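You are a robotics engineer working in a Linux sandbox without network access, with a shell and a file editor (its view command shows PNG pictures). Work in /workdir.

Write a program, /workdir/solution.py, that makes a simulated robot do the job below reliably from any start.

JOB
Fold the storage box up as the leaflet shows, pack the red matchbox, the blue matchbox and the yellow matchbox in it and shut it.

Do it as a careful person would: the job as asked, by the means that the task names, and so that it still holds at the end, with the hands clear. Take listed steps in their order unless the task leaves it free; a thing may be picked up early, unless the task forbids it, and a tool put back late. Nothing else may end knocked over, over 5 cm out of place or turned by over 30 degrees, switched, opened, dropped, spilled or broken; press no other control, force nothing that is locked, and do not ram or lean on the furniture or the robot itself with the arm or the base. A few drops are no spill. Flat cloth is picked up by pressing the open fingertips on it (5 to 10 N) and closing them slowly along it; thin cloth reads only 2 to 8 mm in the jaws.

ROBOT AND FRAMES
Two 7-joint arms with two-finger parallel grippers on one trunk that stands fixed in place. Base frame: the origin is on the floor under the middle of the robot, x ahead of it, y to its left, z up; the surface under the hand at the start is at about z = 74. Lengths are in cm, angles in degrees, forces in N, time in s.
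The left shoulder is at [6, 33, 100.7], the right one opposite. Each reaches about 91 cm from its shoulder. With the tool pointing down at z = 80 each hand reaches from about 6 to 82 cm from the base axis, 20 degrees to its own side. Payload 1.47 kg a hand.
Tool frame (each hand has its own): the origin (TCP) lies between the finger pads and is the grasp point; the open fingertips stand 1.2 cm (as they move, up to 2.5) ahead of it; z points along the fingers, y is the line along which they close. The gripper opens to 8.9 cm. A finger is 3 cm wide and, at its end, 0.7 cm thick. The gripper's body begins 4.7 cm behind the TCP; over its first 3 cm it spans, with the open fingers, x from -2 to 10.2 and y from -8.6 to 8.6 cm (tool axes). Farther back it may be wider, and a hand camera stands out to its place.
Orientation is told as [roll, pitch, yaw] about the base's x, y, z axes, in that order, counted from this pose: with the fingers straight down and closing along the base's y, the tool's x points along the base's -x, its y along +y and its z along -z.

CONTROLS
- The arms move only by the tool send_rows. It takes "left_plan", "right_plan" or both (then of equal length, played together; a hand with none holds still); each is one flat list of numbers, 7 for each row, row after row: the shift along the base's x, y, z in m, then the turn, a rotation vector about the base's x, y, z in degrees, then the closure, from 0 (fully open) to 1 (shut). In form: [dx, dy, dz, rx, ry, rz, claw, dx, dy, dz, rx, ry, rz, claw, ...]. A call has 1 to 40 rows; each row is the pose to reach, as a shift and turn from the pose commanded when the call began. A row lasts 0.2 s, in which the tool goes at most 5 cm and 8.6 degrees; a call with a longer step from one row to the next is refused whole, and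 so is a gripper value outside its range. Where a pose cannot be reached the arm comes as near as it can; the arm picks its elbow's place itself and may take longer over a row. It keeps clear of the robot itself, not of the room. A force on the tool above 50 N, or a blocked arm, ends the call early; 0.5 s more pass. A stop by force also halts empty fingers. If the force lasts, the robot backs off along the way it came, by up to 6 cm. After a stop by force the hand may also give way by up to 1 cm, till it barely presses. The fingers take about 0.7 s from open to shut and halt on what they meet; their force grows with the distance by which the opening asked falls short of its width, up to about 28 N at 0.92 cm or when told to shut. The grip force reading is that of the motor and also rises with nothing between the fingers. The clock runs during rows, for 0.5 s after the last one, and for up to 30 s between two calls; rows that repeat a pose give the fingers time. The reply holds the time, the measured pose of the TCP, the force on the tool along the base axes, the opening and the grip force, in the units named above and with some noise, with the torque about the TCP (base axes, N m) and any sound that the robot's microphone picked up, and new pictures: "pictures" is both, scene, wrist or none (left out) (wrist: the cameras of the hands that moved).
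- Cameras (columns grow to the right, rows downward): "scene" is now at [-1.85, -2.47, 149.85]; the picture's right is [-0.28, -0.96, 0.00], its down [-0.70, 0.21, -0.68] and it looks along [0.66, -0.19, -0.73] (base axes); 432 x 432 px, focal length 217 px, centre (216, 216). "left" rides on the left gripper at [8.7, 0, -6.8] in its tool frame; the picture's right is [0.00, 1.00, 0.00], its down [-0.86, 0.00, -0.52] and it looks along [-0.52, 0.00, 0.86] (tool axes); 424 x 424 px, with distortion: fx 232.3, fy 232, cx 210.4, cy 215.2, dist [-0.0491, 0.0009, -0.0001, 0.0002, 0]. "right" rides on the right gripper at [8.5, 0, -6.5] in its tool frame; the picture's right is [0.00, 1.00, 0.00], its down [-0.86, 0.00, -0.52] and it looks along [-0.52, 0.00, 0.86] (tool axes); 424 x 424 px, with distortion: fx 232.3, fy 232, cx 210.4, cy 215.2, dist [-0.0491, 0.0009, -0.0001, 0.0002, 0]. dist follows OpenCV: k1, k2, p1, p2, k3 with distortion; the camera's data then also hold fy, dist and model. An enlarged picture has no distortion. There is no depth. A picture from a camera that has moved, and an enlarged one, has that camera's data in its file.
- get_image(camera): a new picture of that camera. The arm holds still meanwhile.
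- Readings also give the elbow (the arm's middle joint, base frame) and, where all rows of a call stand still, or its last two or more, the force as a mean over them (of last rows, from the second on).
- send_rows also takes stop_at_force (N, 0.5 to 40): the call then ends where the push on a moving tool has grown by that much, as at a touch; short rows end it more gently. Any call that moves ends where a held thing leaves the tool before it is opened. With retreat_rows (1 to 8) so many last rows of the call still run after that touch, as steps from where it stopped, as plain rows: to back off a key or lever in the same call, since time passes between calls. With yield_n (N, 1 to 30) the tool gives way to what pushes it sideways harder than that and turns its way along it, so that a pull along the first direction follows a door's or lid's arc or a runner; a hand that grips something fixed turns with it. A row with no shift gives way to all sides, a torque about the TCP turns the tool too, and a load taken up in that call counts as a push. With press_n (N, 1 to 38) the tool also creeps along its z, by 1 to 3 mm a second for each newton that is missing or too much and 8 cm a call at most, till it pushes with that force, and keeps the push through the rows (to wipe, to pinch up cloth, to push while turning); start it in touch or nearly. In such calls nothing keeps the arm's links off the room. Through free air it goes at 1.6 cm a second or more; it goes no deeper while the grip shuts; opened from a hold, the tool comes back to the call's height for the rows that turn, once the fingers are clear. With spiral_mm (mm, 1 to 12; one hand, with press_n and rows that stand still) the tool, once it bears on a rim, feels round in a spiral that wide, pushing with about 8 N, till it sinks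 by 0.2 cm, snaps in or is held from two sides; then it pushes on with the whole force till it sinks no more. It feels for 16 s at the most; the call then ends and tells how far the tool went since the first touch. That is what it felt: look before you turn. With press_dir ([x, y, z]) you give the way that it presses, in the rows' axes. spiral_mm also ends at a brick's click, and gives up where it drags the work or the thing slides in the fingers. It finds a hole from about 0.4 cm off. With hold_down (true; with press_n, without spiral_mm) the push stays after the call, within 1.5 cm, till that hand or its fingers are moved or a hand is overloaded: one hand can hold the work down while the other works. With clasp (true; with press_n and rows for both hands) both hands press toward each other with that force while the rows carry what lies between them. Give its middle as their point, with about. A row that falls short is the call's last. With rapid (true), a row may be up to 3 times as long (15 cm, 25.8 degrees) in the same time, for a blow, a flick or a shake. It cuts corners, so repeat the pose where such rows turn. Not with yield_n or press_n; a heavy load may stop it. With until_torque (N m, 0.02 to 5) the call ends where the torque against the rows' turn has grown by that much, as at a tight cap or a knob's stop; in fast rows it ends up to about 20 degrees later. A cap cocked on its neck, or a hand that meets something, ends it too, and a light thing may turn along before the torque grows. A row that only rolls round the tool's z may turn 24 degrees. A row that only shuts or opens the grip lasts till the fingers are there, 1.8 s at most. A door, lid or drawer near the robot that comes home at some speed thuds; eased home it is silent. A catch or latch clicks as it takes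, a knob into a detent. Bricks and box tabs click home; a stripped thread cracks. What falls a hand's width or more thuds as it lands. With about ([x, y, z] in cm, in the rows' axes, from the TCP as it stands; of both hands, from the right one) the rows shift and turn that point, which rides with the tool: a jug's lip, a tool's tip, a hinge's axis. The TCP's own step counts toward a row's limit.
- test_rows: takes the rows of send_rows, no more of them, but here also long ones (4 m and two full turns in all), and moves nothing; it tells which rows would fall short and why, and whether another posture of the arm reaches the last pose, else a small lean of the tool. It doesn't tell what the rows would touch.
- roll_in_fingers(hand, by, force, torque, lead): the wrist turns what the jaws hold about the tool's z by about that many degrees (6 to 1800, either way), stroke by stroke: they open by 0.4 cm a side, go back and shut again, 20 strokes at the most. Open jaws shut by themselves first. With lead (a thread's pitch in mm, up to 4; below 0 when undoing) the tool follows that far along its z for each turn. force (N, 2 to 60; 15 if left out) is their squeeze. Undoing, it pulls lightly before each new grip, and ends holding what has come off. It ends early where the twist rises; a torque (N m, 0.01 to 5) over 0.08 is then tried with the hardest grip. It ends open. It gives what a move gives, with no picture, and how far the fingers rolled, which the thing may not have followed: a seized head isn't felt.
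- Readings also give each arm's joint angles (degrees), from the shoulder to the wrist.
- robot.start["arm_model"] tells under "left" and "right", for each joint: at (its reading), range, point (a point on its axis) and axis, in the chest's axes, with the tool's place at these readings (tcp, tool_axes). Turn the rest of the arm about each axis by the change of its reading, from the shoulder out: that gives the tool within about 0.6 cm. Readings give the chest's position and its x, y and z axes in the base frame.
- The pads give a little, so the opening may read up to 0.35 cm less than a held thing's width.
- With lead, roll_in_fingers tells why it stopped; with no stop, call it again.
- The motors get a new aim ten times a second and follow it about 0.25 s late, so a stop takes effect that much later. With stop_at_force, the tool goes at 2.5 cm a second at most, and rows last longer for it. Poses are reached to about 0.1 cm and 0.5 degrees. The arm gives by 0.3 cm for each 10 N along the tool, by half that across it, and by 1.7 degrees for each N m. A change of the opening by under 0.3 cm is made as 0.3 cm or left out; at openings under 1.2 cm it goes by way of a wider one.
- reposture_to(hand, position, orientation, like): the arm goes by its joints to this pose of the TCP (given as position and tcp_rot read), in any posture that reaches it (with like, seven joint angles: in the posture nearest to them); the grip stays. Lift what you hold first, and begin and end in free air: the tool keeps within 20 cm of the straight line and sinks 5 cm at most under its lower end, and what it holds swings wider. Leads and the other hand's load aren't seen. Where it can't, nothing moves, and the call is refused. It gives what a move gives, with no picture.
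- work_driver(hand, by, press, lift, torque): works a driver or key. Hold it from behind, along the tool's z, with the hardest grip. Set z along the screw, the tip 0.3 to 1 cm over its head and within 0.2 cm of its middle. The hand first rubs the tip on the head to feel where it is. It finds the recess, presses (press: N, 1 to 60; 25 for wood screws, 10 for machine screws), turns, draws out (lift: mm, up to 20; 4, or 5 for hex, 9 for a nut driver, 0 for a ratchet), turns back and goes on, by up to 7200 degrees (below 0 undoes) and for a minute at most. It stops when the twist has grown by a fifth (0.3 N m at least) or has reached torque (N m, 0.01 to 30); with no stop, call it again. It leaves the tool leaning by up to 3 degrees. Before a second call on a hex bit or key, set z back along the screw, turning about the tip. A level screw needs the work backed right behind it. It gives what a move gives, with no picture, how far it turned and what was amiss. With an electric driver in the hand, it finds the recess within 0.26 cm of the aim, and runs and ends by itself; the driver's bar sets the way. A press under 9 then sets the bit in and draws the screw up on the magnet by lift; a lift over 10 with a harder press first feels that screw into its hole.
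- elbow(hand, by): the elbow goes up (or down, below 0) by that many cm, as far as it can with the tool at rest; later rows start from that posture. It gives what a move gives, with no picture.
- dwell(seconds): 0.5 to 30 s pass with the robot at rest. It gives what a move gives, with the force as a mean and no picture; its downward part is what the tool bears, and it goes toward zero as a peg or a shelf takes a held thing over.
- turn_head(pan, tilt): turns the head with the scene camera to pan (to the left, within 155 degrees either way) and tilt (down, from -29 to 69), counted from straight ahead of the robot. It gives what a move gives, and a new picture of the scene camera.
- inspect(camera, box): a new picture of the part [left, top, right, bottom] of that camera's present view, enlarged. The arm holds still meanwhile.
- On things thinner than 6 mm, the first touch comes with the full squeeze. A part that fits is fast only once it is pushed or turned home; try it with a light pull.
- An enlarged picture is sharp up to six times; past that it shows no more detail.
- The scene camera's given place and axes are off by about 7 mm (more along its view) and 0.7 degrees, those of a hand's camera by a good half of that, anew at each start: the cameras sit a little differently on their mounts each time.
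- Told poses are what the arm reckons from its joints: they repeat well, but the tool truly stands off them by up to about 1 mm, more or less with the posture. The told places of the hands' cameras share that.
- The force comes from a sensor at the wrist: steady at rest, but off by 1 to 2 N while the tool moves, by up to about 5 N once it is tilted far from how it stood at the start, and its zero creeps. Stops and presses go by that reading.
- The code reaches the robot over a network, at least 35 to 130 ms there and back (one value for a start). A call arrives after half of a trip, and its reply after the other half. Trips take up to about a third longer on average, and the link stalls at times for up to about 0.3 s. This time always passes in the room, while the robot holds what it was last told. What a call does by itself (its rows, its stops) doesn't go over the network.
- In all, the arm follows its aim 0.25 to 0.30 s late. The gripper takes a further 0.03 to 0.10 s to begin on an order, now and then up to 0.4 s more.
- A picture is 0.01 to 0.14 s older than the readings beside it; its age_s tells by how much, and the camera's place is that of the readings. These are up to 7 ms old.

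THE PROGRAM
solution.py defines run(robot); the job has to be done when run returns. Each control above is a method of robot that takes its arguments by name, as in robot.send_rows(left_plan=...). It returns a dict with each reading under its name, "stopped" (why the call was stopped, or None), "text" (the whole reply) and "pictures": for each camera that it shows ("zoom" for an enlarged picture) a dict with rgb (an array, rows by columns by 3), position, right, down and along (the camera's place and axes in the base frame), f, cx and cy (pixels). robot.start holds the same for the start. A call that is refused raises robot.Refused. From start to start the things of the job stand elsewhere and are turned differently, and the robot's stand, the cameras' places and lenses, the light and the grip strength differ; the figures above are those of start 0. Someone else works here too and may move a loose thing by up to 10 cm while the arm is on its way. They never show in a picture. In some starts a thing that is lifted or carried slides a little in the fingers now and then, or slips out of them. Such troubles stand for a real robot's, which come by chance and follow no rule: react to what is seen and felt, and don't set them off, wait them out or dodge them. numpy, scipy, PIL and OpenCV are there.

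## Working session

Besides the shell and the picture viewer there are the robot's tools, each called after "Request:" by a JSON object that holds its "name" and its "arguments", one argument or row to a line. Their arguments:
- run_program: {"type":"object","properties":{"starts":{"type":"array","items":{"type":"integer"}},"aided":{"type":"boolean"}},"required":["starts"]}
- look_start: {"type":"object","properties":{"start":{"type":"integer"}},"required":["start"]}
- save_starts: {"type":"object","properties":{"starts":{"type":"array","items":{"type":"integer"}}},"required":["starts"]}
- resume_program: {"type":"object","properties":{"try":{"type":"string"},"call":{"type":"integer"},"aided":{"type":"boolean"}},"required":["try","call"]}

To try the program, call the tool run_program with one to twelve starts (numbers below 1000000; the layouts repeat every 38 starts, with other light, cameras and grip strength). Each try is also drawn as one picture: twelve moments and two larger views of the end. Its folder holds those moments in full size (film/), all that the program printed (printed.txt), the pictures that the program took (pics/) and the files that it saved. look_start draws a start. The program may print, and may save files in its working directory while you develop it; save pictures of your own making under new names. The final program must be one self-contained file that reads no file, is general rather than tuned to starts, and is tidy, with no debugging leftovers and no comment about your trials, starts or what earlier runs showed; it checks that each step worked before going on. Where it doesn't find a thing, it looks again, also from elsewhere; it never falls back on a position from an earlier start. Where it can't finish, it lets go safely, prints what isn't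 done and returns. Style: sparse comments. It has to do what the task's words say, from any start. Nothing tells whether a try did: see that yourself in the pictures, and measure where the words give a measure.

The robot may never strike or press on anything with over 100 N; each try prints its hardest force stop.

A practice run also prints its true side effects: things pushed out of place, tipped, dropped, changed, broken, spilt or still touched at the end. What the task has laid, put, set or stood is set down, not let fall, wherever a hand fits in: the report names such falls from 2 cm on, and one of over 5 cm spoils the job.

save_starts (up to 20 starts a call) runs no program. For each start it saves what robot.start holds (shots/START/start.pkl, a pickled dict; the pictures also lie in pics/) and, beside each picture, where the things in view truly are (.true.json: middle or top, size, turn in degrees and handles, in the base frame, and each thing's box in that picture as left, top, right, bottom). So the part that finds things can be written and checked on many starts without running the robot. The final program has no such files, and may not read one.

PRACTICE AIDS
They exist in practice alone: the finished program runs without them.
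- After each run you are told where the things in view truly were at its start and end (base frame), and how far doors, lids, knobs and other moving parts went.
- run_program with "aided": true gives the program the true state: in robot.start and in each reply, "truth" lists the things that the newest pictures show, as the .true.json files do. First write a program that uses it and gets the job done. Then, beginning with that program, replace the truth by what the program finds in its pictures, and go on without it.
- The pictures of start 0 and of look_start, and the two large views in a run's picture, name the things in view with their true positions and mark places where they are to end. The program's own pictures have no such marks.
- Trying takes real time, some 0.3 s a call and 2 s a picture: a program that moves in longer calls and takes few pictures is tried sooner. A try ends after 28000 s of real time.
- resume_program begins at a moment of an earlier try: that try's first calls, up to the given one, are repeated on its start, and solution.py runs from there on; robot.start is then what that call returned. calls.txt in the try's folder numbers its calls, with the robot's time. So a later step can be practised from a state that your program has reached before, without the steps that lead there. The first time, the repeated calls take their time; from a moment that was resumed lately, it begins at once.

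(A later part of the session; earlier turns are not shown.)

```bash
cd /workdir; ls; ls runs | tail -20; wc solution.py; diff <(cat src/[a-e]*_*.py) solution.py && echo same
```

```text
__pycache__
dev
mk.sh
mont.py
pics
runs
shots
solution.py
src
start0
tmp
081_start37
081_start77
081_start79
081_start85
081_start88
082_start32
082_start36
083_start36
084_start140
084_start141
084_start142
084_start143
084_start144
084_start145
084_start146
084_start147
084_start148
084_start149
084_start150
084_start151
 1348  8350 64324 solution.py
same
```

```bash
cd /workdir; ls runs/084_start150 runs/084_start150/film; cat runs/084_start150/printed.txt; grep -n -i "force" runs/084_start150/calls.txt | head -20; wc -l runs/084_start150/calls.txt
```

```text
runs/084_start150:
calls.txt
film
film.png
pics
printed.txt
solution.py

runs/084_start150/film:
00_0s.png
01_34s.png
02_83s.png
03_126s.png
04_183s.png
05_256s.png
06_408s.png
07_569s.png
08_704s.png
09_825s.png
10_1017s.png
11_1134s.png
Letting go because a move of the right hand was stopped by force.
The box is folded, packed and shut.
576 runs/084_start150/calls.txt
```

```bash
cd /workdir; cat solution.py | sed -n 1,480p
```

```text
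"""Folds the mailer box, packs the three matchboxes in it and shuts it.

Lengths are in cm and angles in degrees. A hand pose is [tip x, y, z, lean x, lean y, yaw, opening].
The box frame has X to the right, Y toward the lid and its origin under the middle of the floor;
a side s is 1 for the right and -1 for the left.
"""
import re
from functools import partial
from types import SimpleNamespace

import cv2
import numpy as np
from numpy.linalg import norm
from scipy import ndimage
from scipy.spatial.transform import Rotation

TABLE = 74.0
OPEN = 8.88
SHOULDER, WRIST, REACH = np.array([6, 33, 100.7]), 26.9, 63.8
DOWN = np.diag([-1.0, 1.0, -1.0])
HAND = {1: 'right', -1: 'left'}
COLOURS = ('blue', 'red', 'yellow')
MAT, MATCHBOX, LABEL = np.array([37, 50]), np.array([5.4, 3.8, 1.7]), (3.7, 1.9)


class Trouble(Exception):
    pass


class OutOfReach(Trouble):
    pass


def vec(*values):
    return np.array(values, float)


def sin(a):
    return np.sin(np.radians(a))


def cos(a):
    return np.cos(np.radians(a))


def heading(a):
    return vec(cos(a), sin(a), 0)


def turn(*v):
    return Rotation.from_rotvec(np.radians(v)).as_matrix()


def rotvec(matrix):
    return np.degrees(Rotation.from_matrix(matrix).as_rotvec())


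def wrap(a, period=360):
    return (a + period / 2) % period - period / 2


# ---------------------------------------------------------------- hands

def tip_ahead(width):
    return np.sqrt(5.5 ** 2 - (width / 2 - 0.86) ** 2) - 2.97


def tool_axes(q):
    return turn(-q[4], q[3], 0) @ turn(0, 0, q[5]) @ DOWN


def tool_pose(q):
    axes = tool_axes(q)
    return q[:3] - axes[:, 2] * tip_ahead(q[6]), axes


def pose_of(tip, axes, near_yaw, width):
    a = np.cross([0, 0, 1], -axes[:, 2])
    a *= np.degrees(np.arccos(np.clip(-axes[2, 2], -1, 1))) / max(norm(a), 1e-9)
    yaw = near_yaw + rotvec(turn(*-a) @ axes @ DOWN @ turn(0, 0, -near_yaw))[2]
    return vec(*tip, a[1], -a[0], yaw, width)


def shifted(q, by=(0, 0, 0), width=None):
    return vec(*(q[:3] + by), *q[3:6], q[6] if width is None else width)


def raised(q, height, width=None):
    return shifted(q, (0, 0, height), width)


def stretch(q):
    """How far the right wrist would be from its shoulder."""
    axis = tool_axes(q)[:, 2]
    arm = q[:3] - WRIST * axis - SHOULDER * (1, -1, 1)
    return np.hypot(arm @ axis, norm(np.cross(arm, axis)) - 7.6)


def bearing(point, s=1):
    """The direction of the point from the shoulder."""
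    return np.degrees(np.arctan2(point[1] + s * SHOULDER[1], point[0] - SHOULDER[0]))


def within_reach(q):
    while stretch(q) > REACH - 1:
        q = shifted(q, -0.5 * heading(bearing(q)))
    return q


def usual_joints(s, q):
    """Roughly the joint angles at q with the elbow on top."""
    a = bearing(q[:3] - WRIST * tool_axes(q)[:, 2], s)
    return vec(s * a, 0, 0, 105, 0, 70, s * (180 + a - q[5]))


class Frame:
    """Where the box stands; turned is 0 when its lid points straight away from the robot."""

    def __init__(self, x, y, turned):
        self.origin, self.turned, self.axes = vec(x, y, TABLE), turned, turn(0, 0, turned - 90)

    def way(self, *v):
        return self.axes @ v

    def at(self, *p):
        return self.origin + self.axes @ p

    def local(self, p):
        return (p - self.origin) @ self.axes

    def pose(self, p, lean=(0, 0), yaw=0, width=0):
        return vec(*self.at(*p), *self.way(*lean, 0)[:2], yaw + self.turned, width)

    def finger(self, p, lean, yaw, width, side):
        """The pose that puts the tip of the finger on the given side at p."""
        q = self.pose(p, lean, yaw, width)
        across = tool_axes(q)[:, 1]
        return shifted(q, -across * np.sign(across @ self.way(*side)) * width / 2)

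    def corner(self, p, lean, way):
        """The pose that puts at p the corner of the shut fingers that leads along the way."""
        q = self.pose(p, lean)
        axes = tool_axes(q)
        return shifted(q, -axes @ (np.sign(self.way(*way) @ axes) * (1.55, 0.59, 0)))


class Arms:
    def __init__(self, robot):
        self.robot, self.last, self.pose, self.clicks = robot, robot.start, {}, 0
        self.stuck = set()
        for hand in HAND.values():
            self.pose[hand] = vec(0, 0, 0, 0, 0, 145, OPEN)
            self.sync(hand)

    def measured(self, hand):
        axes = Rotation.from_euler('xyz', self.last[hand + '_tcp_rot'], degrees=True).as_matrix() @ DOWN
        return vec(*self.last[hand + '_position']), axes

    def sync(self, hand):
        point, axes = self.measured(hand)
        yaw, width = self.pose[hand][5:]
        self.pose[hand] = pose_of(point + axes[:, 2] * tip_ahead(width), axes, yaw, width)

    def width(self, hand):
        return self.last[hand + '_grip_width']

    def force(self, hand):
        return vec(*self.last[hand + '_wrist_force'])

    def rows(self, hand, path, step, swing):
        rows, start = [], self.pose[hand]
        for goal in path:
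            poses = [tool_pose(start + (goal - start) * f) for f in np.linspace(0, 1, 9)]
            need = [max(norm(b[0] - a[0]) / step, norm(rotvec(b[1] @ a[1].T)) / swing) for a, b in zip(poses, poses[1:])]
            n = int(np.ceil(max(8 * max(need), abs(goal[6] - start[6]) / 2.5, 1) - 1e-6))
            rows += [start + (goal - start) * k / n for k in range(1, n + 1)]
            start = goal
        return rows

    def plan(self, hand, rows):
        point, axes = tool_pose(self.pose[hand])
        numbers = []
        for q in rows:
            p, a = tool_pose(q)
            numbers += [*(p - point) / 100, *rotvec(a @ axes.T), np.clip(1 - q[6] / OPEN, 0, 1)]
        return {hand + '_plan': [float(x) for x in numbers]}

    def go(self, hand, *path, step=4.0, swing=7.5, wait=0, until_lost=False, **options):
        """Moves through the poses, by at most step and swing a row; tells whether a touch ended the move."""
        rows = self.rows(hand, path, step, swing)
        rows += [rows[-1]] * wait
        for _ in range(len(rows) // 40 + 6):
            part = rows[:40]
            self.last = self.robot.send_rows(**self.plan(hand, part), **options)
            self.pose[hand], text = part[-1].copy(), self.last['text']
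            self.clicks += text.count('click')
            (point, axes), (aim, aim_axes) = self.measured(hand), tool_pose(part[-1])
            off, skew = norm(point - aim), norm(rotvec(axes @ aim_axes.T))
            short = 'out of reach' in text or norm(self.force(hand)) < 4 and (off > 0.15 or skew > 1)
            if self.last['stopped'] or 'press_n' in options or short:
                self.sync(hand)
            if 'left the tool' in text and until_lost and self.width(hand) < self.pose[hand][6] + 0.15:
                return True
            if 'left the tool' in text or 'out of reach' in text and (off > 1.5 or skew > 12):
                done = min(max(map(int, re.findall(r'row (\d+)', text))), len(part))
                self.pose[hand][6] = part[done - 1][6]
                rows = self.rows(hand, rows[min(done, len(rows) - 1):], 4.8, 8.2)
            elif self.last['stopped']:
                if 'stop_at_force' not in options:
                    raise Trouble('a move of the %s hand was stopped by force' % hand)
                return True
            elif len(rows) > 40:
                rows = rows[40:]
            else:
                return False
        self.stuck = set(HAND)
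        raise OutOfReach('the %s hand could not reach its pose' % hand)

    def by(self, hand, shift=(0, 0, 0), width=None, **options):
        return self.go(hand, shifted(self.pose[hand], shift, width), **options)

    def twisted(self, s):
        """Whether the arm has got stuck, flipped or wound up, which takes it to its limits or to the other arm."""
        joints = self.last[HAND[s] + '_joint angles']
        off = abs(joints - usual_joints(s, self.pose[HAND[s]]))
        return s in self.stuck or max(off[2], off[4], off[6]) > 65 or joints[5] < 15

    def untwist(self, s, q):
        """Takes the arm by its joints to its usual posture at q, or near there."""
        hand = HAND[s]
        for shift in ((0, 0, 0), (0, -5 * s, 3), (-5, 0, 6)):
            goal = shifted(q, shift)
            point, axes = tool_pose(goal)
            self.by(hand, (0, 0, max(goal[2] - self.pose[hand][2], 0)))
            try:
                self.last = self.robot.reposture_to(
                    hand=hand, position=point.tolist(), like=usual_joints(s, goal).clip(-165, 165).tolist(),
                    orientation=Rotation.from_matrix(axes @ DOWN).as_euler('xyz', degrees=True).tolist())
            except self.robot.Refused:
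                continue
            self.pose[hand][5] = q[5]
            self.stuck.discard(s)
            return self.sync(hand)

    def dwell(self, seconds):
        self.last = self.robot.dwell(seconds=seconds)

    def press(self, hand, q, force, stay=True):
        self.go(hand, raised(q, 8), raised(q, 3))
        if self.by(hand, (0, 0, -2.2), step=0.5, stop_at_force=6) or not self.by(hand, (0, 0, -1.7), step=0.3, stop_at_force=2):
            raise Trouble('the %s hand did not find the card where it was seen' % hand)
        self.by(hand, press_n=force, hold_down=stay, press_dir=[0, 0, -1], wait=2)

    def draw_back(self, hand):
        """Sets down what the hand carries, loosens its fingers and draws it back along them."""
        self.sync(hand)
        q, width = self.pose[hand], self.width(hand)
        if width > max(3, q[6] + 0.25):
            self.by(hand, (0, 0, TABLE - q[2]), step=0.5, stop_at_force=4)
        if q[2] < TABLE + 16:
            self.by(hand, width=min(width + 1.5, OPEN), wait=2)
            self.by(hand, -9 * tool_axes(q)[:, 2], stop_at_force=15)


# ---------------------------------------------------------------- the card

THICK, HALF = 0.17, 5.35


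def mirrored(half):
    return half + [(-x, y) for x, y in half[::-1]]


def make_panels():
    """name: parent, the way from its crease outward, the crease's place along that way, flat outline."""
    notch = [(1.05 * cos(a), -10.7 + 1.05 * sin(a)) for a in (0, 30, 60)]
    corner = [(5.13 + 2.2 * cos(a), 23.95 + 2.2 * sin(a)) for a in (0, 30, 60, 90)]
    panels = {'floor': (None, None, 0, mirrored([(8.57, -5.35), (8.57, 5.35)])),
              'front': ('floor', (0, -1), 5.35, mirrored([(8.35, -5.35), (8.35, -10.7)] + notch)),
              'back': ('floor', (0, 1), 5.35, mirrored([(8.35, 5.35), (8.35, 10.8)])),
              'lid': ('back', (0, 1), 10.8, mirrored([(7.8, 10.8), (7.8, 21.2)])),
              'tuck': ('lid', (0, 1), 21.2, mirrored([(7.33, 21.2)] + corner))}
    ear = [(8.35, 10.47), (10.9, 10.47), (13.33, 9.0), (13.33, 5.95), (12.98, 5.6), (8.35, 5.6)]
    wing = [(7.8, 11.0), (9.3, 11.6), (11, 13.3), (12.35, 15.4), (12.35, 19.25), (7.8, 20.8)]
    for s, side in HAND.items():
        for name, parent, crease, outline in (
                ('front ear', 'front', 8.35, [(x, -y) for x, y in ear]), ('back ear', 'back', 8.35, ear), ('wing', 'lid', 7.8, wing),
                ('outer', 'floor', 8.57, [(8.57, -5.4), (14, -5.4), (14, 5.4), (8.57, 5.4)]),
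                ('top', side + ' outer', 14, [(14, -5.1), (14.47, -5.1), (14.47, 5.1), (14, 5.1)]),
                ('inner', side + ' top', 14.47, [(14.47, -4.85), (19.73, -4.85), (19.73, 4.85), (14.47, 4.85)])):
            panels[side + ' ' + name] = parent, (s, 0), crease, [(s * x, y) for x, y in outline]
    return panels


PANELS = make_panels()


def folded(angles):
    """Each panel's turn and shift from the flat blank, in the box frame."""
    placed = {}
    for name, (parent, way, crease, _) in PANELS.items():
        if parent is None:
            placed[name] = np.eye(3), np.zeros(3)
            continue
        a, (x, y) = np.radians(angles.get(name, 0)), way
        cross = np.array([[0, 0, -x], [0, 0, -y], [x, y, 0]])
        fold = np.eye(3) + np.sin(a) * cross + (1 - np.cos(a)) * cross @ cross
        hinge, (axes, shift) = vec(x * crease, y * crease, THICK / 2), placed[parent]
        placed[name] = axes @ fold, shift + axes @ (hinge - fold @ hinge)
    return placed

# ---------------------------------------------------------------- seeing

def outline_marks():
    """Points along every panel's outline as [panel, x, y, inward x, inward y], and a map of the flat blank."""
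    marks, flat = [], np.full((1000, 1000), -1, np.int8)
    for k, (*_, outline) in enumerate(PANELS.values()):
        corners = np.array(outline, float)
        cv2.fillPoly(flat, [np.int32(16 * (corners * 16 + 499.5))], k, shift=4)
        sense = np.sign(cv2.contourArea(np.float32(corners), True))
        for a, b in zip(corners, np.roll(corners, -1, 0)):
            n, (x, y) = int(norm(b - a) / 0.45), (b - a) / max(norm(b - a), 1e-9)
            marks += [(k, *(a + (b - a) * i / n), -sense * y, sense * x) for i in range(1, n)]
    return np.array(marks), flat


MARKS, FLAT = outline_marks()
CARD, GREEN = vec(1.21, 1.01, 0.78), vec(-0.93, 1.07, 0.07)
TINTS = dict(red=(-2, 16, 0.45, 1), yellow=(47, 11, 0.56, 1), blue=(218, 20, 0.35, 1), green=(155, 35, 0.2, 1), pale=(0, 180, 0, 0.4))


class View:
    """A picture and its camera; mount is how far that sits shifted and turned from where it is told to be."""

    def __init__(self, picture, mount=np.zeros(6), gains=1):
        self.picture, self.rgb = picture, np.float32(picture['rgb'] * gains)
        self.focal, self.centre = vec(picture['f'], picture.get('fy', picture['f'])), vec(picture['cx'], picture['cy']) - 0.5
        self.bend = picture.get('dist', (0, 0))[:2]
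        self.usable = np.zeros(self.rgb.shape[:2], np.float32)
        self.usable[3:-3, 3:-3] = 1
        if 'dist' in picture:
            self.usable[372:] = self.usable[232:, :150] = self.usable[232:, 268:] = 0
        self.remount(mount)

    def remount(self, mount):
        axes = np.array([self.picture[k] for k in ('right', 'down', 'along')], float).T
        self.position, self.axes = self.picture['position'] + axes @ mount[:3], axes @ turn(*mount[3:])

    def stretched(self, xy):
        square = np.minimum((xy ** 2).sum(-1, keepdims=True), 4)
        return 1 + self.bend[0] * square + self.bend[1] * square ** 2

    def project(self, points):
        p = (points - self.position) @ self.axes
        xy = p[..., :2] / np.maximum(p[..., 2:], 1e-3)
        return xy * self.stretched(xy) * self.focal + self.centre

    def rays(self, pixels):
        xy = seen = (pixels - self.centre) / self.focal
        for _ in range(5):
            xy = seen / self.stretched(xy)
        return np.column_stack([xy, np.ones(len(xy))]) @ self.axes.T

    def sample(self, pixels):
        """The colours at a grid of pixels, and whether each is clear of the hand and the picture's border."""
        pixels = np.float32(pixels.clip(-9, 999))
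        return [cv2.remap(image, pixels, None, cv2.INTER_LINEAR) for image in (self.rgb, self.usable)]

    def from_above(self, centre, half, scale, z):
        x, y = np.meshgrid(*[c + np.arange(-half * scale, half * scale + 1) / scale for c in centre[:2]])
        rgb, usable = self.sample(self.project(np.stack([x, y, np.full_like(x, z)], -1)))
        return rgb * (usable[..., None] > 0.99), x, y


def tinted(rgb, name):
    middle, within, least, most = TINTS[name]
    hue, saturation, value = cv2.split(cv2.cvtColor(rgb / 255, cv2.COLOR_RGB2HSV))
    return np.float32((abs(wrap(hue - middle)) <= within) & (saturation >= least) & (saturation <= most) & (value > 0.05))


def best_match(layers, scale, turns):
    """Slides and turns patterns over their maps; gives the best sum of mean values, its row, column and turn."""
    best = (-np.inf,)
    for a in turns:
        total = 0
        for image, weight, pattern, half in layers:
            x, y = np.meshgrid(*[np.arange(-int(half * scale), int(half * scale) + 1) / scale] * 2)
            kernel = np.float32(pattern(x * cos(a) + y * sin(a), y * cos(a) - x * sin(a)))
            total = total + weight * cv2.filter2D(image, -1, kernel / kernel.sum(), borderType=cv2.BORDER_CONSTANT)
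        row, column = np.unravel_index(total.argmax(), total.shape)
        best = max(best, (total[row, column], row, column, a))
    return best


def flat_panel(x, y):
    return FLAT[np.clip(y * 16 + 500, 0, 999).astype(int), np.clip(x * 16 + 500, 0, 999).astype(int)]


def find_mat(views, box):
    """The borders of the green mat under the blank: edge (the table's, in front of it), back, left and right."""
    maps = [view.from_above(box.at(0, 6, 0), 60, 4, TABLE) for view in views]
    (_, x, y), seen = maps[0], sum(rgb.any(2) for rgb, _, _ in maps) > 0
    green = ndimage.binary_opening(sum(tinted(rgb, 'green') for rgb, _, _ in maps) > 0, np.ones((3, 3)))
    local = box.local(np.stack([x, y, x], -1))
    bare = seen & ~green & (flat_panel(local[..., 0], local[..., 1]) < 0)
    score = ndimage.uniform_filter(green - 0.5 * bare, 4 * MAT[::-1] + 1, mode='constant')
    if score.max() < 0.15:
        raise Trouble('the mat was not found')
    (front, right), (back, left) = vec(x.flat[score.argmax()], y.flat[score.argmax()]) + np.outer((-0.5, 0.5), MAT)
    return SimpleNamespace(edge=front - 1.6, back=back, left=left, right=right)


def find_matchbox(view, mat, colour, near, half, labelled=True):
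    """[x, y, yaw of the long side] of the matchbox by its label and frame, or, lying face down, by its colour alone."""
    def rectangle(outer, inner=(-1, -1)):
        def within(u, v, size):
            return np.clip(0.5 + 8 * np.minimum(size[0] / 2 - abs(u), size[1] / 2 - abs(v)), 0, 1)
        return lambda u, v: within(u, v, outer) - within(u, v, inner)

    turns = np.arange(0, 180, 12)
    for scale in (4, 12):
        rgb, x, y = view.from_above(near, half + 5, scale, TABLE + MATCHBOX[2] - 0.4 * (not labelled))
        paint, pale = tinted(rgb, colour), tinted(rgb, 'pale')
        if colour == 'blue':  # the neighbouring mat is blue, too
            paint[y > mat.left - 1] = 0
        if labelled:
            layers = [(paint, 0.5, rectangle(MATCHBOX, LABEL), 3.5), (pale, 0.5, rectangle(LABEL), 3.5),
                      (paint, -0.35, rectangle(MATCHBOX + 3, MATCHBOX + 1), 5.5)]
        else:
            layers = [(paint, 1, rectangle(MATCHBOX), 3.5), (paint, -0.4, rectangle(MATCHBOX + 1.6, MATCHBOX), 4.5),
                      (paint, -0.8, rectangle(MATCHBOX + 3.6, MATCHBOX + 1.6), 6)]
        score, row, column, along = best_match(layers, scale, turns)
        near, half, turns = (x[row, column], y[row, column]), 1, along + np.arange(-9, 10, 1.5)
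    back, left = (mat.back + 18, mat.left + 20) if labelled else (mat.back, mat.left)
    front = mat.edge - (2 if near[1] > mat.right else 16)  # the side table runs on toward the robot
    return vec(*near, along) if score > 0.68 and front < near[0] < back and near[1] < left else None


def placed(box, angles):
    """The panels' turns and shifts in the base frame; a barely raised back wall leaves the lid lying and the floor tipped."""
    axes, shifts = map(np.array, zip(*folded(angles).values()))
    back = angles.get('back', 0)
    tipped = box.axes @ turn(-back * (back < 32), 0, 0)
    return tipped @ axes, box.at(0, HALF, 0) + (shifts - (0, HALF, 0)) @ tipped.T


def carried(axes, shifts, marks, offset=0, height=THICK / 2):
    panel = marks[:, 0].astype(int)
    flat = np.column_stack([marks[:, 1:3] + offset, np.full(len(marks), height)])
    return np.einsum('nij,nj->ni', axes[panel], flat) + shifts[panel]


def panel_at(view, axes, shifts, pixels):
    """Which panel the camera would see at each pixel; -1 for none."""
    start, ways = np.einsum('kij,ki->kj', axes, view.position - shifts)[:, None], view.rays(pixels) @ axes
    depth = (THICK / 2 - start[..., 2]) / (ways[..., 2] + 1e-9)
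    hit = start + depth[..., None] * ways
    depth[(flat_panel(hit[..., 0], hit[..., 1]) != np.arange(len(axes))[:, None]) | (depth < 0)] = np.inf
    return np.where(np.isfinite(depth.min(0)), depth.argmin(0), -1)


def find_box(view, guess, angles, half, turns):
    """The rough place of the box: card within its outline as the camera sees it, and mat around that."""
    rgb, x, y = view.from_above(guess.origin, half, 1.5, TABLE)
    warmth = np.clip(1 + 12 * (rgb[..., 0] - rgb[..., 1]) / (rgb.mean(2) + 8), -1, 1) * rgb.any(2)
    u, v = np.mgrid[-36:36:0.5, -36:36:0.5]
    ground = guess.origin + np.stack([-v, u, 0 * u], -1).reshape(-1, 3) @ guess.axes.T
    card = panel_at(view, *placed(guess, angles), view.project(ground)).reshape(u.shape) >= 0
    layers = [(warmth, weight, lambda u, v, mask=mask: ndimage.map_coordinates(mask, (2 * u + 72, 2 * v + 72), order=0), 32)
              for weight, mask in ((0.5, card), (-0.5, ndimage.binary_dilation(card, iterations=6) & ~card))]
    score, row, column, turned = best_match(layers, 1.5, guess.turned + turns)
    return Frame(x[row, column], y[row, column], turned) if score > 0.3 else None


def card_gains(views, box):
    """The gains for red, green and blue that take the camera's colour cast off the flat blank."""
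    points = carried(*placed(box, {}), MARKS, MARKS[:, 3:])[None]
    seen = np.concatenate([rgb[usable > 0.99] for rgb, usable in (view.sample(view.project(points)) for view in views)])
    seen = seen[seen.sum(1) >= np.median(seen.sum(1))]
    return CARD / np.median(seen / seen.mean(1, keepdims=True), 0)
```

View /workdir/runs/084_start150/film.png

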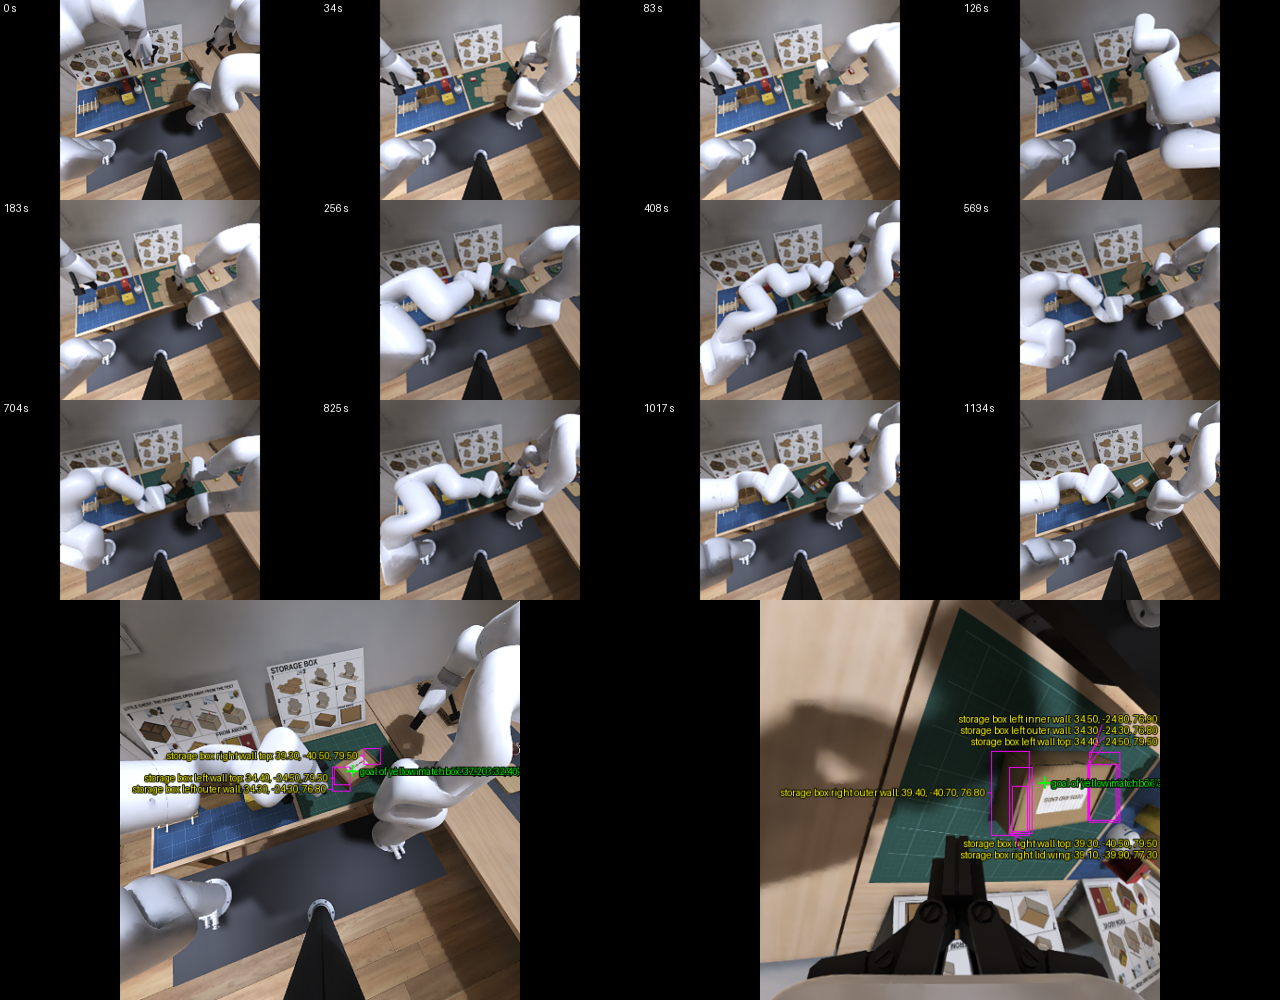

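```bash
cd /workdir; cat solution.py | sed -n 480,900p
```

```text
    return CARD / np.median(seen / seen.mean(1, keepdims=True), 0)


def find_edges(view, box, angles, reach):
    """The outline points that should show, each with its normal and the best edge within reach pixels along that."""
    axes, shifts = placed(box, angles)
    pixels, ahead, inward, face = (view.project(carried(axes, shifts, MARKS, *at)) for at in (
        (), (0.1 * MARKS[:, :2:-1] * (1, -1),), (0.1 * MARKS[:, 3:],), (0, THICK)))
    normals = (ahead - pixels)[:, ::-1] * (1, -1)
    normals *= (np.sign(((pixels - inward) * normals).sum(1)) / (norm(normals, axis=1) + 1e-9))[:, None]
    own, (inner, outer) = MARKS[:, 0].astype(int), (panel_at(view, axes, shifts, pixels + k * normals) for k in (-0.8, 0.8))
    rim = outer < 0
    shows = (inner == own) & (rim | (abs((axes[own, :, 2] * axes[outer, :, 2]).sum(1)) < 0.85))
    thickness = abs(((face - pixels) * normals).sum(1)) * rim
    offsets = np.arange(-reach - 2.5, reach + 2.6, 0.5)
    rgb, usable = view.sample(pixels[:, None] + (offsets + thickness[:, None])[..., None] * normals[:, None])
    light = ndimage.uniform_filter1d(rgb.mean(2), 9, axis=1) + 8
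    greener, brighter = (ndimage.gaussian_filter1d(rgb @ mix, 1.8, axis=1, order=1) / light for mix in (GREEN, (0.33,) * 3))
    shading, green = np.tanh(abs(brighter) / 0.06), rgb @ GREEN > 0.2 * light
    strength = np.where(rim[:, None], np.maximum(np.tanh(greener / 0.04), 0.75 * shading * (greener > -0.012) * ~green), shading)[:, 4:-4]
    offsets, rows = offsets[4:-4], np.arange(len(MARKS))
    crest = (strength >= np.roll(strength, 1, 1)) & (strength >= np.roll(strength, -1, 1))
    peak = ((strength + crest) * (1 - 0.15 * abs(offsets) / reach))[:, 1:-1].argmax(1) + 1
    before, top, after = (strength[rows, peak + k] for k in (-1, 0, 1))
    shift = offsets[peak] + np.clip(0.25 * (after - before) / np.maximum(2 * top - before - after, 1e-3), -0.5, 0.5)
    keep = shows & (usable.min(1) > 0.99)
    return SimpleNamespace(marks=MARKS[keep], normals=normals[keep], rim=rim[keep], shift=shift[keep], strength=top[keep],
                           pixels=(pixels + shift[:, None] * normals)[keep], on_mat=green[keep, :3].all(1))


def fit(views, box, angles, free, reaches, mount=None):
    """Moves the box and its free folds (and, given a mount, the camera) till the outlines lie on the pictures' edges."""
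    first = vec(*box.origin[:2], box.turned, *[angles.get(name, 0) for name in free], *([] if mount is None else mount))
    doubt = vec(2, 2, 6, *[4] * len(free), *([] if mount is None else (0.4, 0.4, 0.8, 0.4, 0.4, 0.4)))

    def state(x):
        for view in views * (mount is not None):
            view.remount(x[-6:])
        return Frame(*x[:3]), {**angles, **dict(zip(free, x[3:]))}

    def errors(x):
        axes, shifts = placed(*state(x))
        return np.concatenate([((view.project(carried(axes, shifts, e.marks)) - e.pixels) * e.normals).sum(1) for view, e in zip(views, edges)])

    x = first
    for reach in reaches:
        edges = [find_edges(view, *state(x), reach) for view in views]
        trust = np.concatenate([e.strength ** 2 * np.where(e.rim, 1, 0.4 * (reach < 4)) for e in edges])
        error = errors(x)
        slope = np.column_stack([(errors(x + 0.01 * step) - error) / 0.01 for step in np.diag(doubt)])
        change = np.zeros(len(x))
        for scale in np.geomspace(reach, reach / 5, 6):
            weighted = slope.T * trust / (1 + ((error + slope @ change) / scale) ** 2) ** 2
            change = np.linalg.solve(weighted @ slope + np.eye(len(x)), (first - x) / doubt - weighted @ error)
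        x = x + change * doubt
    return (*state(x), x[-6:])


def borne_out(view, box, angles):
    edges = find_edges(view, box, angles, 1.5)
    return len(edges.rim) > 60 and edges.strength.mean() > 0.5 and edges.on_mat[edges.rim].mean() < 0.15


def support(view, box, angles):
    edges = find_edges(view, box, angles, 1.5)
    return (edges.strength - 0.45 - edges.on_mat).sum()


def best_angle(view, box, angles, name):
    return max(range(-4, 105, 2 if name in ('back', 'lid') else 4),
               key=lambda a: support(view, box, {**angles, name: a}) + 4 * (abs(a - angles[name]) < 7))


def measure_box(view, box, angles, doubtful=()):
    """The place and the folds of the box, or None; the doubtful folds are tried over their whole range."""
    locked = [side for side in HAND.values() if angles.get(side + ' inner') == 90]
    free = [name for name in angles if name.split()[0] not in locked or 'wing' in name]
    if locked:  # a locked side holds the front and the back upright
        angles = {'lid': 0, **angles, 'front': 89, 'back': 90}
        free = sorted({*free, 'lid'} - {'front', 'back'})

    def refined(guess):
        guess, found, _ = fit([view], guess, angles, [name for name in free if name in ('back', 'lid')], (10, 6, 3))
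        for name in doubtful:
            found[name] = best_angle(view, guess, found, name)
        return fit([view], guess, found, free, (3, 2.5, 2))[:2]

    best = refined(box)
    for _ in range(5):
        box = best[0]
        guesses = [Frame(*box.at(x, y, 0)[:2], box.turned + a) for x, y, a in np.r_[np.diag((3, 3, 7)), -np.diag((3, 3, 7)), [(0, 0, 0)]]]
        guesses.append(find_box(view, box, angles, 40, np.arange(-32, 33, 4)))
        rival = max((refined(guess) for guess in guesses if guess), key=lambda found: support(view, *found))
        if support(view, *rival) < support(view, *best) + 8:
            break
        best = rival
    return best if borne_out(view, *best) else None

# ---------------------------------------------------------------- poses at the box

GRIP, LEAN = 3.8, 7
STOWED = vec(32, 20, 106, 0, 0, 0, 0)


def outward(s):
    """The yaw that turns the hand's camera to side s."""
    return 180 - 90 * s


def resting(box, s, yaw):
    return box.pose((s * 22, -5, 17), (s * 20, 0), yaw - box.turned)


def slanted(box, s, p, lean=45):
    return box.pose((s * p[0], p[1], p[2]), (s * lean, 0))


def front_grip(box, s, width=0, lean=0, tipped=0, out=0):
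    """The pinch on the front wall, with the box tipped onto its edge on side s."""
    x, z = 8.57 - GRIP, 2.0 * cos(out)
    p = (s * (8.57 - x * cos(tipped) + z * sin(tipped)), -HALF - 2 * sin(out) - width / 12,
         (x + 0.35) * sin(tipped) + z * cos(tipped))
    return box.pose(p, (s * (lean + tipped), -out), outward(s), width)


def lid_grip(box, s, width=0, back=0, y=HALF):
    return box.pose((s * (8.0 + back * sin(27)), y, 12.4 + back * cos(27)), (s * 27, 0), outward(s), width)


def side_jaws(box, s, x, z, lean, width, back=8):
    """Jaws across the wall on side s, with the inner finger's tip at x, z."""
    axes = box.axes @ turn(0, s * lean, 0) @ turn(back, 0, 0) @ turn(0, 0, 90) @ DOWN
    tip = box.at(s * (x + width / 2 * cos(lean)), -0.4, z - width / 2 * sin(lean))
    return pose_of(tip, axes, box.turned, width)


def under_side(box, s, angle, radius, width=0):
    return side_jaws(box, s, 8.9 + radius * cos(angle), radius * sin(angle), 45, width)


def rolling(box, s, angle):
    """The inner finger rolls the inner wall over by the angle while the outer one backs the outer wall."""
    radius = 2.75 - 0.4 * min(angle / 100, 1)
    hinge, radius = (8.57, radius) if angle <= 90 else (8.1, radius - 0.47)
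    off = 0.1 + 0.59 * sin(max(45 - angle, 0))
    x, z = hinge - radius * sin(angle) + off * cos(angle), 5.65 + radius * cos(angle) + off * sin(angle)
    lean = min(45, (180 - angle) / 2)
    return side_jaws(box, s, x, z, lean, 4.1 if angle < 90 else (8.72 - x) / cos(lean))


def closing(box, s, angle, z, lean):
    x = 8.1 - (0.1 + (5.45 - z) * sin(180 - angle)) / cos(180 - angle)
    return side_jaws(box, s, x, z + 0.2, lean, (8.62 - x) / cos(lean))


def behind_flap(box, s, hinge, angle, radius, z, end=1, lean=45):
    """A finger behind a flap on an upright crease at the back (end 1) or front (end -1), folded by the angle."""
    y = 5.45 - radius * sin(angle) + 1.55 * np.clip((90 - angle) / 25, -1, 1)
    return slanted(box, s, (hinge + radius * cos(angle), end * y, z), lean)


def corner_at(box, y, z, edge):
    return slanted(box, 1, (3, y - edge * 1.55, z + 0.38), 40)


def on_lid(box, angle, radius, off=0.1):
    return corner_at(box, HALF - radius * sin(angle) + off * cos(angle), 5.45 + radius * cos(angle) + off * sin(angle), -1)


def on_tuck(box, angle, bend, radius, off=0.1, edge=1):
    total = angle + bend
    return corner_at(box, HALF - 10.4 * sin(angle) - radius * sin(total) + off * cos(total),
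                     5.45 + 10.4 * cos(angle) + radius * cos(total) + off * sin(total), edge)


def touching(q):
    """The pose that has the lowest part of the shut fingertips where q has their middle."""
    axes = tool_axes(q)[:, :2]
    return shifted(q, axes @ (np.tanh(15 * axes[2]) * (1.55, 0.6)))


def gap_to(matchbox, point):
    return max(abs((point[:2] - matchbox[:2]) @ turn(0, 0, matchbox[2])[:2, :2]) - MATCHBOX[:2] / 2)

# ---------------------------------------------------------------- the job

class Bench:
    """What is known of the table, and the ways to look at it."""

    def __init__(self, robot):
        self.robot, self.arms = robot, Arms(robot)
        self.mount, self.gains = np.zeros(6), 1
        self.box = self.mat = None
        self.angles, self.matchboxes = {}, {}
        self.parked, self.packed = [], []

    def view(self):
        return View(self.robot.get_image(camera='right')['pictures']['right'], self.mount, self.gains)

    def travel(self, goal, height=18):
        """Takes the empty right hand to the goal, over everything on the table."""
        arms, top = self.arms, TABLE + height
        try:
            arms.go('right', *[within_reach(raised(q, top - q[2])) for q in (arms.pose['right'], goal) if q[2] < top - 1], goal, wait=1)
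        except OutOfReach:
            arms.untwist(1, within_reach(raised(goal, max(TABLE + 30 - goal[2], 0))))
            arms.go('right', goal, wait=1)

    def make_way(self, point):
        """Stows the left hand if the right one would come near it over the point."""
        q = self.arms.pose['left']
        if q[1] < point[1] + 28 and norm(q[:3] - STOWED[:3]) > 10:
            self.arms.untwist(-1, STOWED)

    def peer(self, point, height=26, yaw=None):
        """A picture of the point from above, or from as near to that as the arm gets."""
        self.make_way(point)
        aimed = yaw is None
        yaw = max(bearing(point) + 25, 10) if aimed else yaw
        above = vec(max(point[0], 32), point[1], TABLE + height) + 3 * heading(yaw)
        for short in range(60):
            way = heading(bearing(above))
            q = vec(*(above - short * way), *-way[:2] * min(1.3 * short, 22) * aimed, yaw, OPEN)
            if stretch(q) < REACH - 2 and (self.mat is None or q[0] < self.mat.back - 4):
                break
        self.travel(q, 24)
        return self.view()

    def survey(self):
        """Finds the blank, the mat and the matchboxes, and from three sides of the blank how the camera sits."""
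        self.arms.untwist(-1, STOWED)
        turns = np.arange(-180, 180, 4)
        rough = find_box(View(self.robot.start['pictures']['scene']), Frame(55, -25, 0), {}, 55, turns)
        for place in ([rough.origin] if rough else []) + [(40, -28), (62, -28), (50, -5), (50, -50)]:
            views = [self.peer(place, 38)]
            box = find_box(views[0], Frame(*place[:2], 0), {}, 50, turns)
            if box is None:
                continue
            views += [self.peer(box.at(0, 5, 0), 26, 190), self.peer(box.origin + (8, 8, 0), 30, 95)]
            self.gains = card_gains(views, box)
            views = [View(view.picture, gains=self.gains) for view in views]
            self.box, _, self.mount = fit(views, box, {}, (), (10, 7, 4, 2.5, 2), np.zeros(6))
            if sum(borne_out(view, self.box, {}) for view in views) > 1:
                break
        else:
            raise Trouble('the flat box was not found')
        mat = self.mat = find_mat(views, self.box)
        for colour in COLOURS:
            seen = (find_matchbox(view, mat, colour, (mat.edge + 20, mat.left - 22), 32) for view in views[::-1])
            self.matchboxes[colour] = next((m for m in seen if m is not None), None)
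            if self.matchboxes[colour] is None:
                self.locate(colour)

    def spot(self, view, colour, near, half):
        for labelled in (True, False):
            seen = find_matchbox(view, self.mat, colour, near, half, labelled)
            if seen is not None:
                self.matchboxes[colour] = seen
                return True
        return False

    def locate(self, colour):
        mat, known = self.mat, self.matchboxes[colour]
        places = [(mat.edge + x, y) for y in (mat.left - 3, mat.left - 24, mat.right + 5, mat.right - 14) for x in (34, 12)]
        if known is not None:
            places = [known[:2]] + sorted(places, key=lambda place: norm(place - known[:2]))
        if not any(self.spot(self.peer(place), colour, place, 18) for place in places):
            raise Trouble('the %s matchbox was not found' % colour)

    def rest(self, s, yaw=None):
        """Takes the hand up beside the box; with a yaw, makes it ready for the next step."""
        arms, hand = self.arms, HAND[s]
        goal = resting(self.box, s, arms.pose[hand][5])
        arms.go(hand, goal)
        if yaw is not None or arms.twisted(s):
            goal[5] = 135 if yaw is None else self.box.turned + yaw
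            if arms.twisted(s) or abs(goal[5] - arms.pose[hand][5]) > 120:
                arms.untwist(s, raised(goal, 12))
            arms.go(hand, goal)

    def measure(self, expected=None):
        """Finds the box again from above; the folds just made are sought anywhere, but first where expected."""
        yaw = max(bearing(self.box.origin) + 22 - self.box.turned, 0)
        for x, y, z in ((0, -7, 25.5), (4, -7, 31), (-3, -10.5, 33)):
            self.travel(self.box.pose((x - 8.5 * sin(yaw), y + 8.5 * cos(yaw), z), (0, -4), yaw, OPEN), 0)
            view = self.view()
            found = measure_box(view, self.box, {**self.angles, **(expected or {})}, expected or ())
            if found:
                self.box, self.angles = found
                return view
        raise Trouble('the box was not found as it should be')

    def look(self, expected=None):
        self.rest(-1)
        if self.arms.pose['right'][2] < TABLE + 22:
            self.rest(1)
        view = self.measure(expected)
        self.rest(1)
        return view


class Folding(Bench):
    def pinch(self, s, lean=0):
        arms, hand, width = self.arms, HAND[s], 3 if self.packed else 5
        start = front_grip(self.box, s, width, lean)
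        self.rest(s, outward(s))
        arms.go(hand, raised(start, 9), raised(start, 4.5))
        if arms.go(hand, start, step=0.5, stop_at_force=8):
            raise Trouble('a finger came down on the card')
        arms.go(hand, *[front_grip(self.box, s, width * f, lean) for f in (0.6, 0.3, 0)], wait=3)
        if not 0.08 < arms.width(hand) < 0.5:
            raise Trouble('the front wall is not in the fingers')

    def guide(self, s, *path, **options):
        """Moves the hand that pinches the front wall."""
        if self.arms.go(HAND[s], *path, until_lost=True, **options) or self.arms.width(HAND[s]) < 0.08:
            raise Trouble('the front wall slipped out of the fingers')

    def let_go(self, s):
        self.arms.by(HAND[s], self.box.way(0, -0.25, 0), 3, wait=2)
        self.arms.by(HAND[s], (0, 0, 8))

    def hold_lid(self, s, at=HALF):
        arms, box, hand = self.arms, self.box, HAND[s]
        axes, shift = folded(self.angles)['lid']
        y = (axes @ (0, 17.7, 0) + shift)[1] - 0.4
        self.rest(s, outward(s))
        arms.go(hand, lid_grip(box, s, 6, 9, y), lid_grip(box, s, 6, 0, y), wait=1)
        arms.go(hand, lid_grip(box, s, 3, 0, (y + at) / 2), lid_grip(box, s, 1.3, 0, at), lid_grip(box, s, 0, 0, at), step=1, wait=3)
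        if not 0.08 < arms.width(hand) < 0.7:
            raise Trouble('the lid is not in the fingers')

    def free_lid(self, s):
        self.arms.by(HAND[s], width=5, wait=2)
        self.arms.go(HAND[s], lid_grip(self.box, s, 5, 9))

    def lean_out(self, s):
        """Lowers the hand beside the box before it leans, so that its elbow swings out the short way."""
        self.arms.go(HAND[s], *[slanted(self.box, s, (22.5, -1.5, 7), lean) for lean in (20, 45)])

    def front_wall(self):
        arms, box = self.arms, self.box
        # the left wrist has to stay off the trunk, off the right arm and short of its roll limit
        most, yaw = np.interp(box.origin[0], (35, 42), (20, 27)), 270 - max(box.turned + 5, 0)
        aside = np.clip(2.4 * (-19.5 - box.origin[1]) + box.turned, 0, 16) / most

        def pad(angle, depth, out=0):
            lean = min(most, 90 - angle)
            p = (-5.5, -HALF - 0.1 - 5.25 * cos(angle) + depth * sin(lean) - out, 0.1 + 5.3 * sin(angle) - depth * cos(lean))
            return box.finger(p, (-aside * lean, -lean), yaw, OPEN, (0, -1, 0))

        def over(angle):
            return box.finger((-5.5, -HALF - 4.3 * cos(angle), 0.2 + 4.3 * sin(angle)), (0, 0), yaw, OPEN, (0, -1, 0))

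        self.rest(1, 90)
        self.rest(-1, yaw)
        arms.press('right', box.pose((5.5, 1.5, 0.6), (22, 8), 90), 15)
        arms.go('left', raised(pad(0, -3, 0.9), 10))
        arms.go('left', pad(0, -3, 0.9), pad(0, 2.2, 0.9), step=2)
        arms.go('left', *[pad(a, 2.2 - a / 75) for a in (0, 10, 20, 35, 50, 63, 76, 90)],
                *[over(a) for a in (105, 120, 132, 144, 153)], step=1.5)
        arms.dwell(12)
        arms.go('left', over(110), raised(over(80), 4))
        self.rest(-1)
        arms.by('right', (1, 0, 8))

    def crease_back(self):
        arms, box = self.arms, self.box

        def arc(a):
            return box.pose((GRIP, HALF - 10.7 * cos(a) + 2 * sin(0.6 * a), 10.7 * sin(a) + 2 * cos(0.6 * a)), (0, 0.6 * a), 90)

        self.pinch(1)
        self.rest(-1, 270)
        arms.press('left', box.pose((-6, 8.7, 0.6), (-27, 0), 270), 6)
        self.guide(1, *[arc(a) for a in range(10, 61, 10)], step=1.5, wait=12)
        arms.go('left', box.pose((-7, 9, 8), (-27, 0), 270), box.pose((-8, 7, 17), (-27, 0), 270), box.pose((-20, -2, 18), (-20, 0), 270))
        self.guide(1, *[arc(a) for a in range(50, -1, -10)], step=2)

    def back_wall(self):
        arms, box = self.arms, self.box

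        def lift(a):
            return box.pose((9.5, 6.9 + 13.2 * cos(a), max(1.2, 13.2 * sin(a) - 3.8)), (45, min(a / 3 - 20, 0)))

        def push(a):
            radius = np.interp(a, (100, 125), (9.5, 4.5))
            return box.corner((8.25, HALF + radius * cos(a) + 0.1 * sin(a), 0.1 + radius * sin(a) - 0.1 * cos(a)),
                              (49, np.interp(a, (75, 115), (12, 0))), (0, -sin(a), cos(a)))

        creased = self.angles.get('back', 0) > 12
        if creased:
            self.rest(-1, 270)
        else:
            self.crease_back()
        arms.press('left', box.pose((-6, 0, 0.6), (-25, -5), 270), 15)
        if not creased:
            self.let_go(1)
        self.rest(1, 0)
        arms.go('right', *[box.pose(p, (45, -11)) for p in ((17, 17.5, 7), (14.8, 18, 1.2), (10.5, 18.3, 1.2))], step=3)
        arms.go('right', lift(30), lift(45), lift(60), push(75), push(87), step=2, wait=10)
        arms.go('right', push(75), lift(60), lift(38), step=3)
        arms.go('left', box.pose((-8, 0, 7), (-25, -5), 270))
        arms.press('left', box.pose((-17, 0, 0.2), (-10, 0), 270, 6.6), 20)
        arms.go('right', lift(45), lift(60), *[push(a) for a in (75, 88, 100, 112, 125, 137)], step=2)
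        arms.go('right', push(146), push(158), step=0.3, stop_at_force=10)
        arms.dwell(12)
        arms.go('right', *[push(a) for a in (137, 125, 112, 100, 88, 80)], slanted(box, 1, (14.5, 9, 10)), step=2)
        arms.by('left', (0, 0, 8))

    def ear(self, s, end, most):
        arms, box, hand = self.arms, self.box, HAND[s]

        def at(angle, radius=3.1):
            q = behind_flap(box, s, 8.8, angle, radius, 1.6, end)
            if end > 0:  # lean away from the lid's wing
                late = np.clip((angle - 90) / 60, 0, 1)
                q[2:5] = q[2] + 1 + 0.6 * late, *box.way(s * (45 - 23 * late), -18 - 9 * late, 0)[:2]
            return q

        start = shifted(at(0, 3.8), box.way(0, end * 1.7, 0))
```

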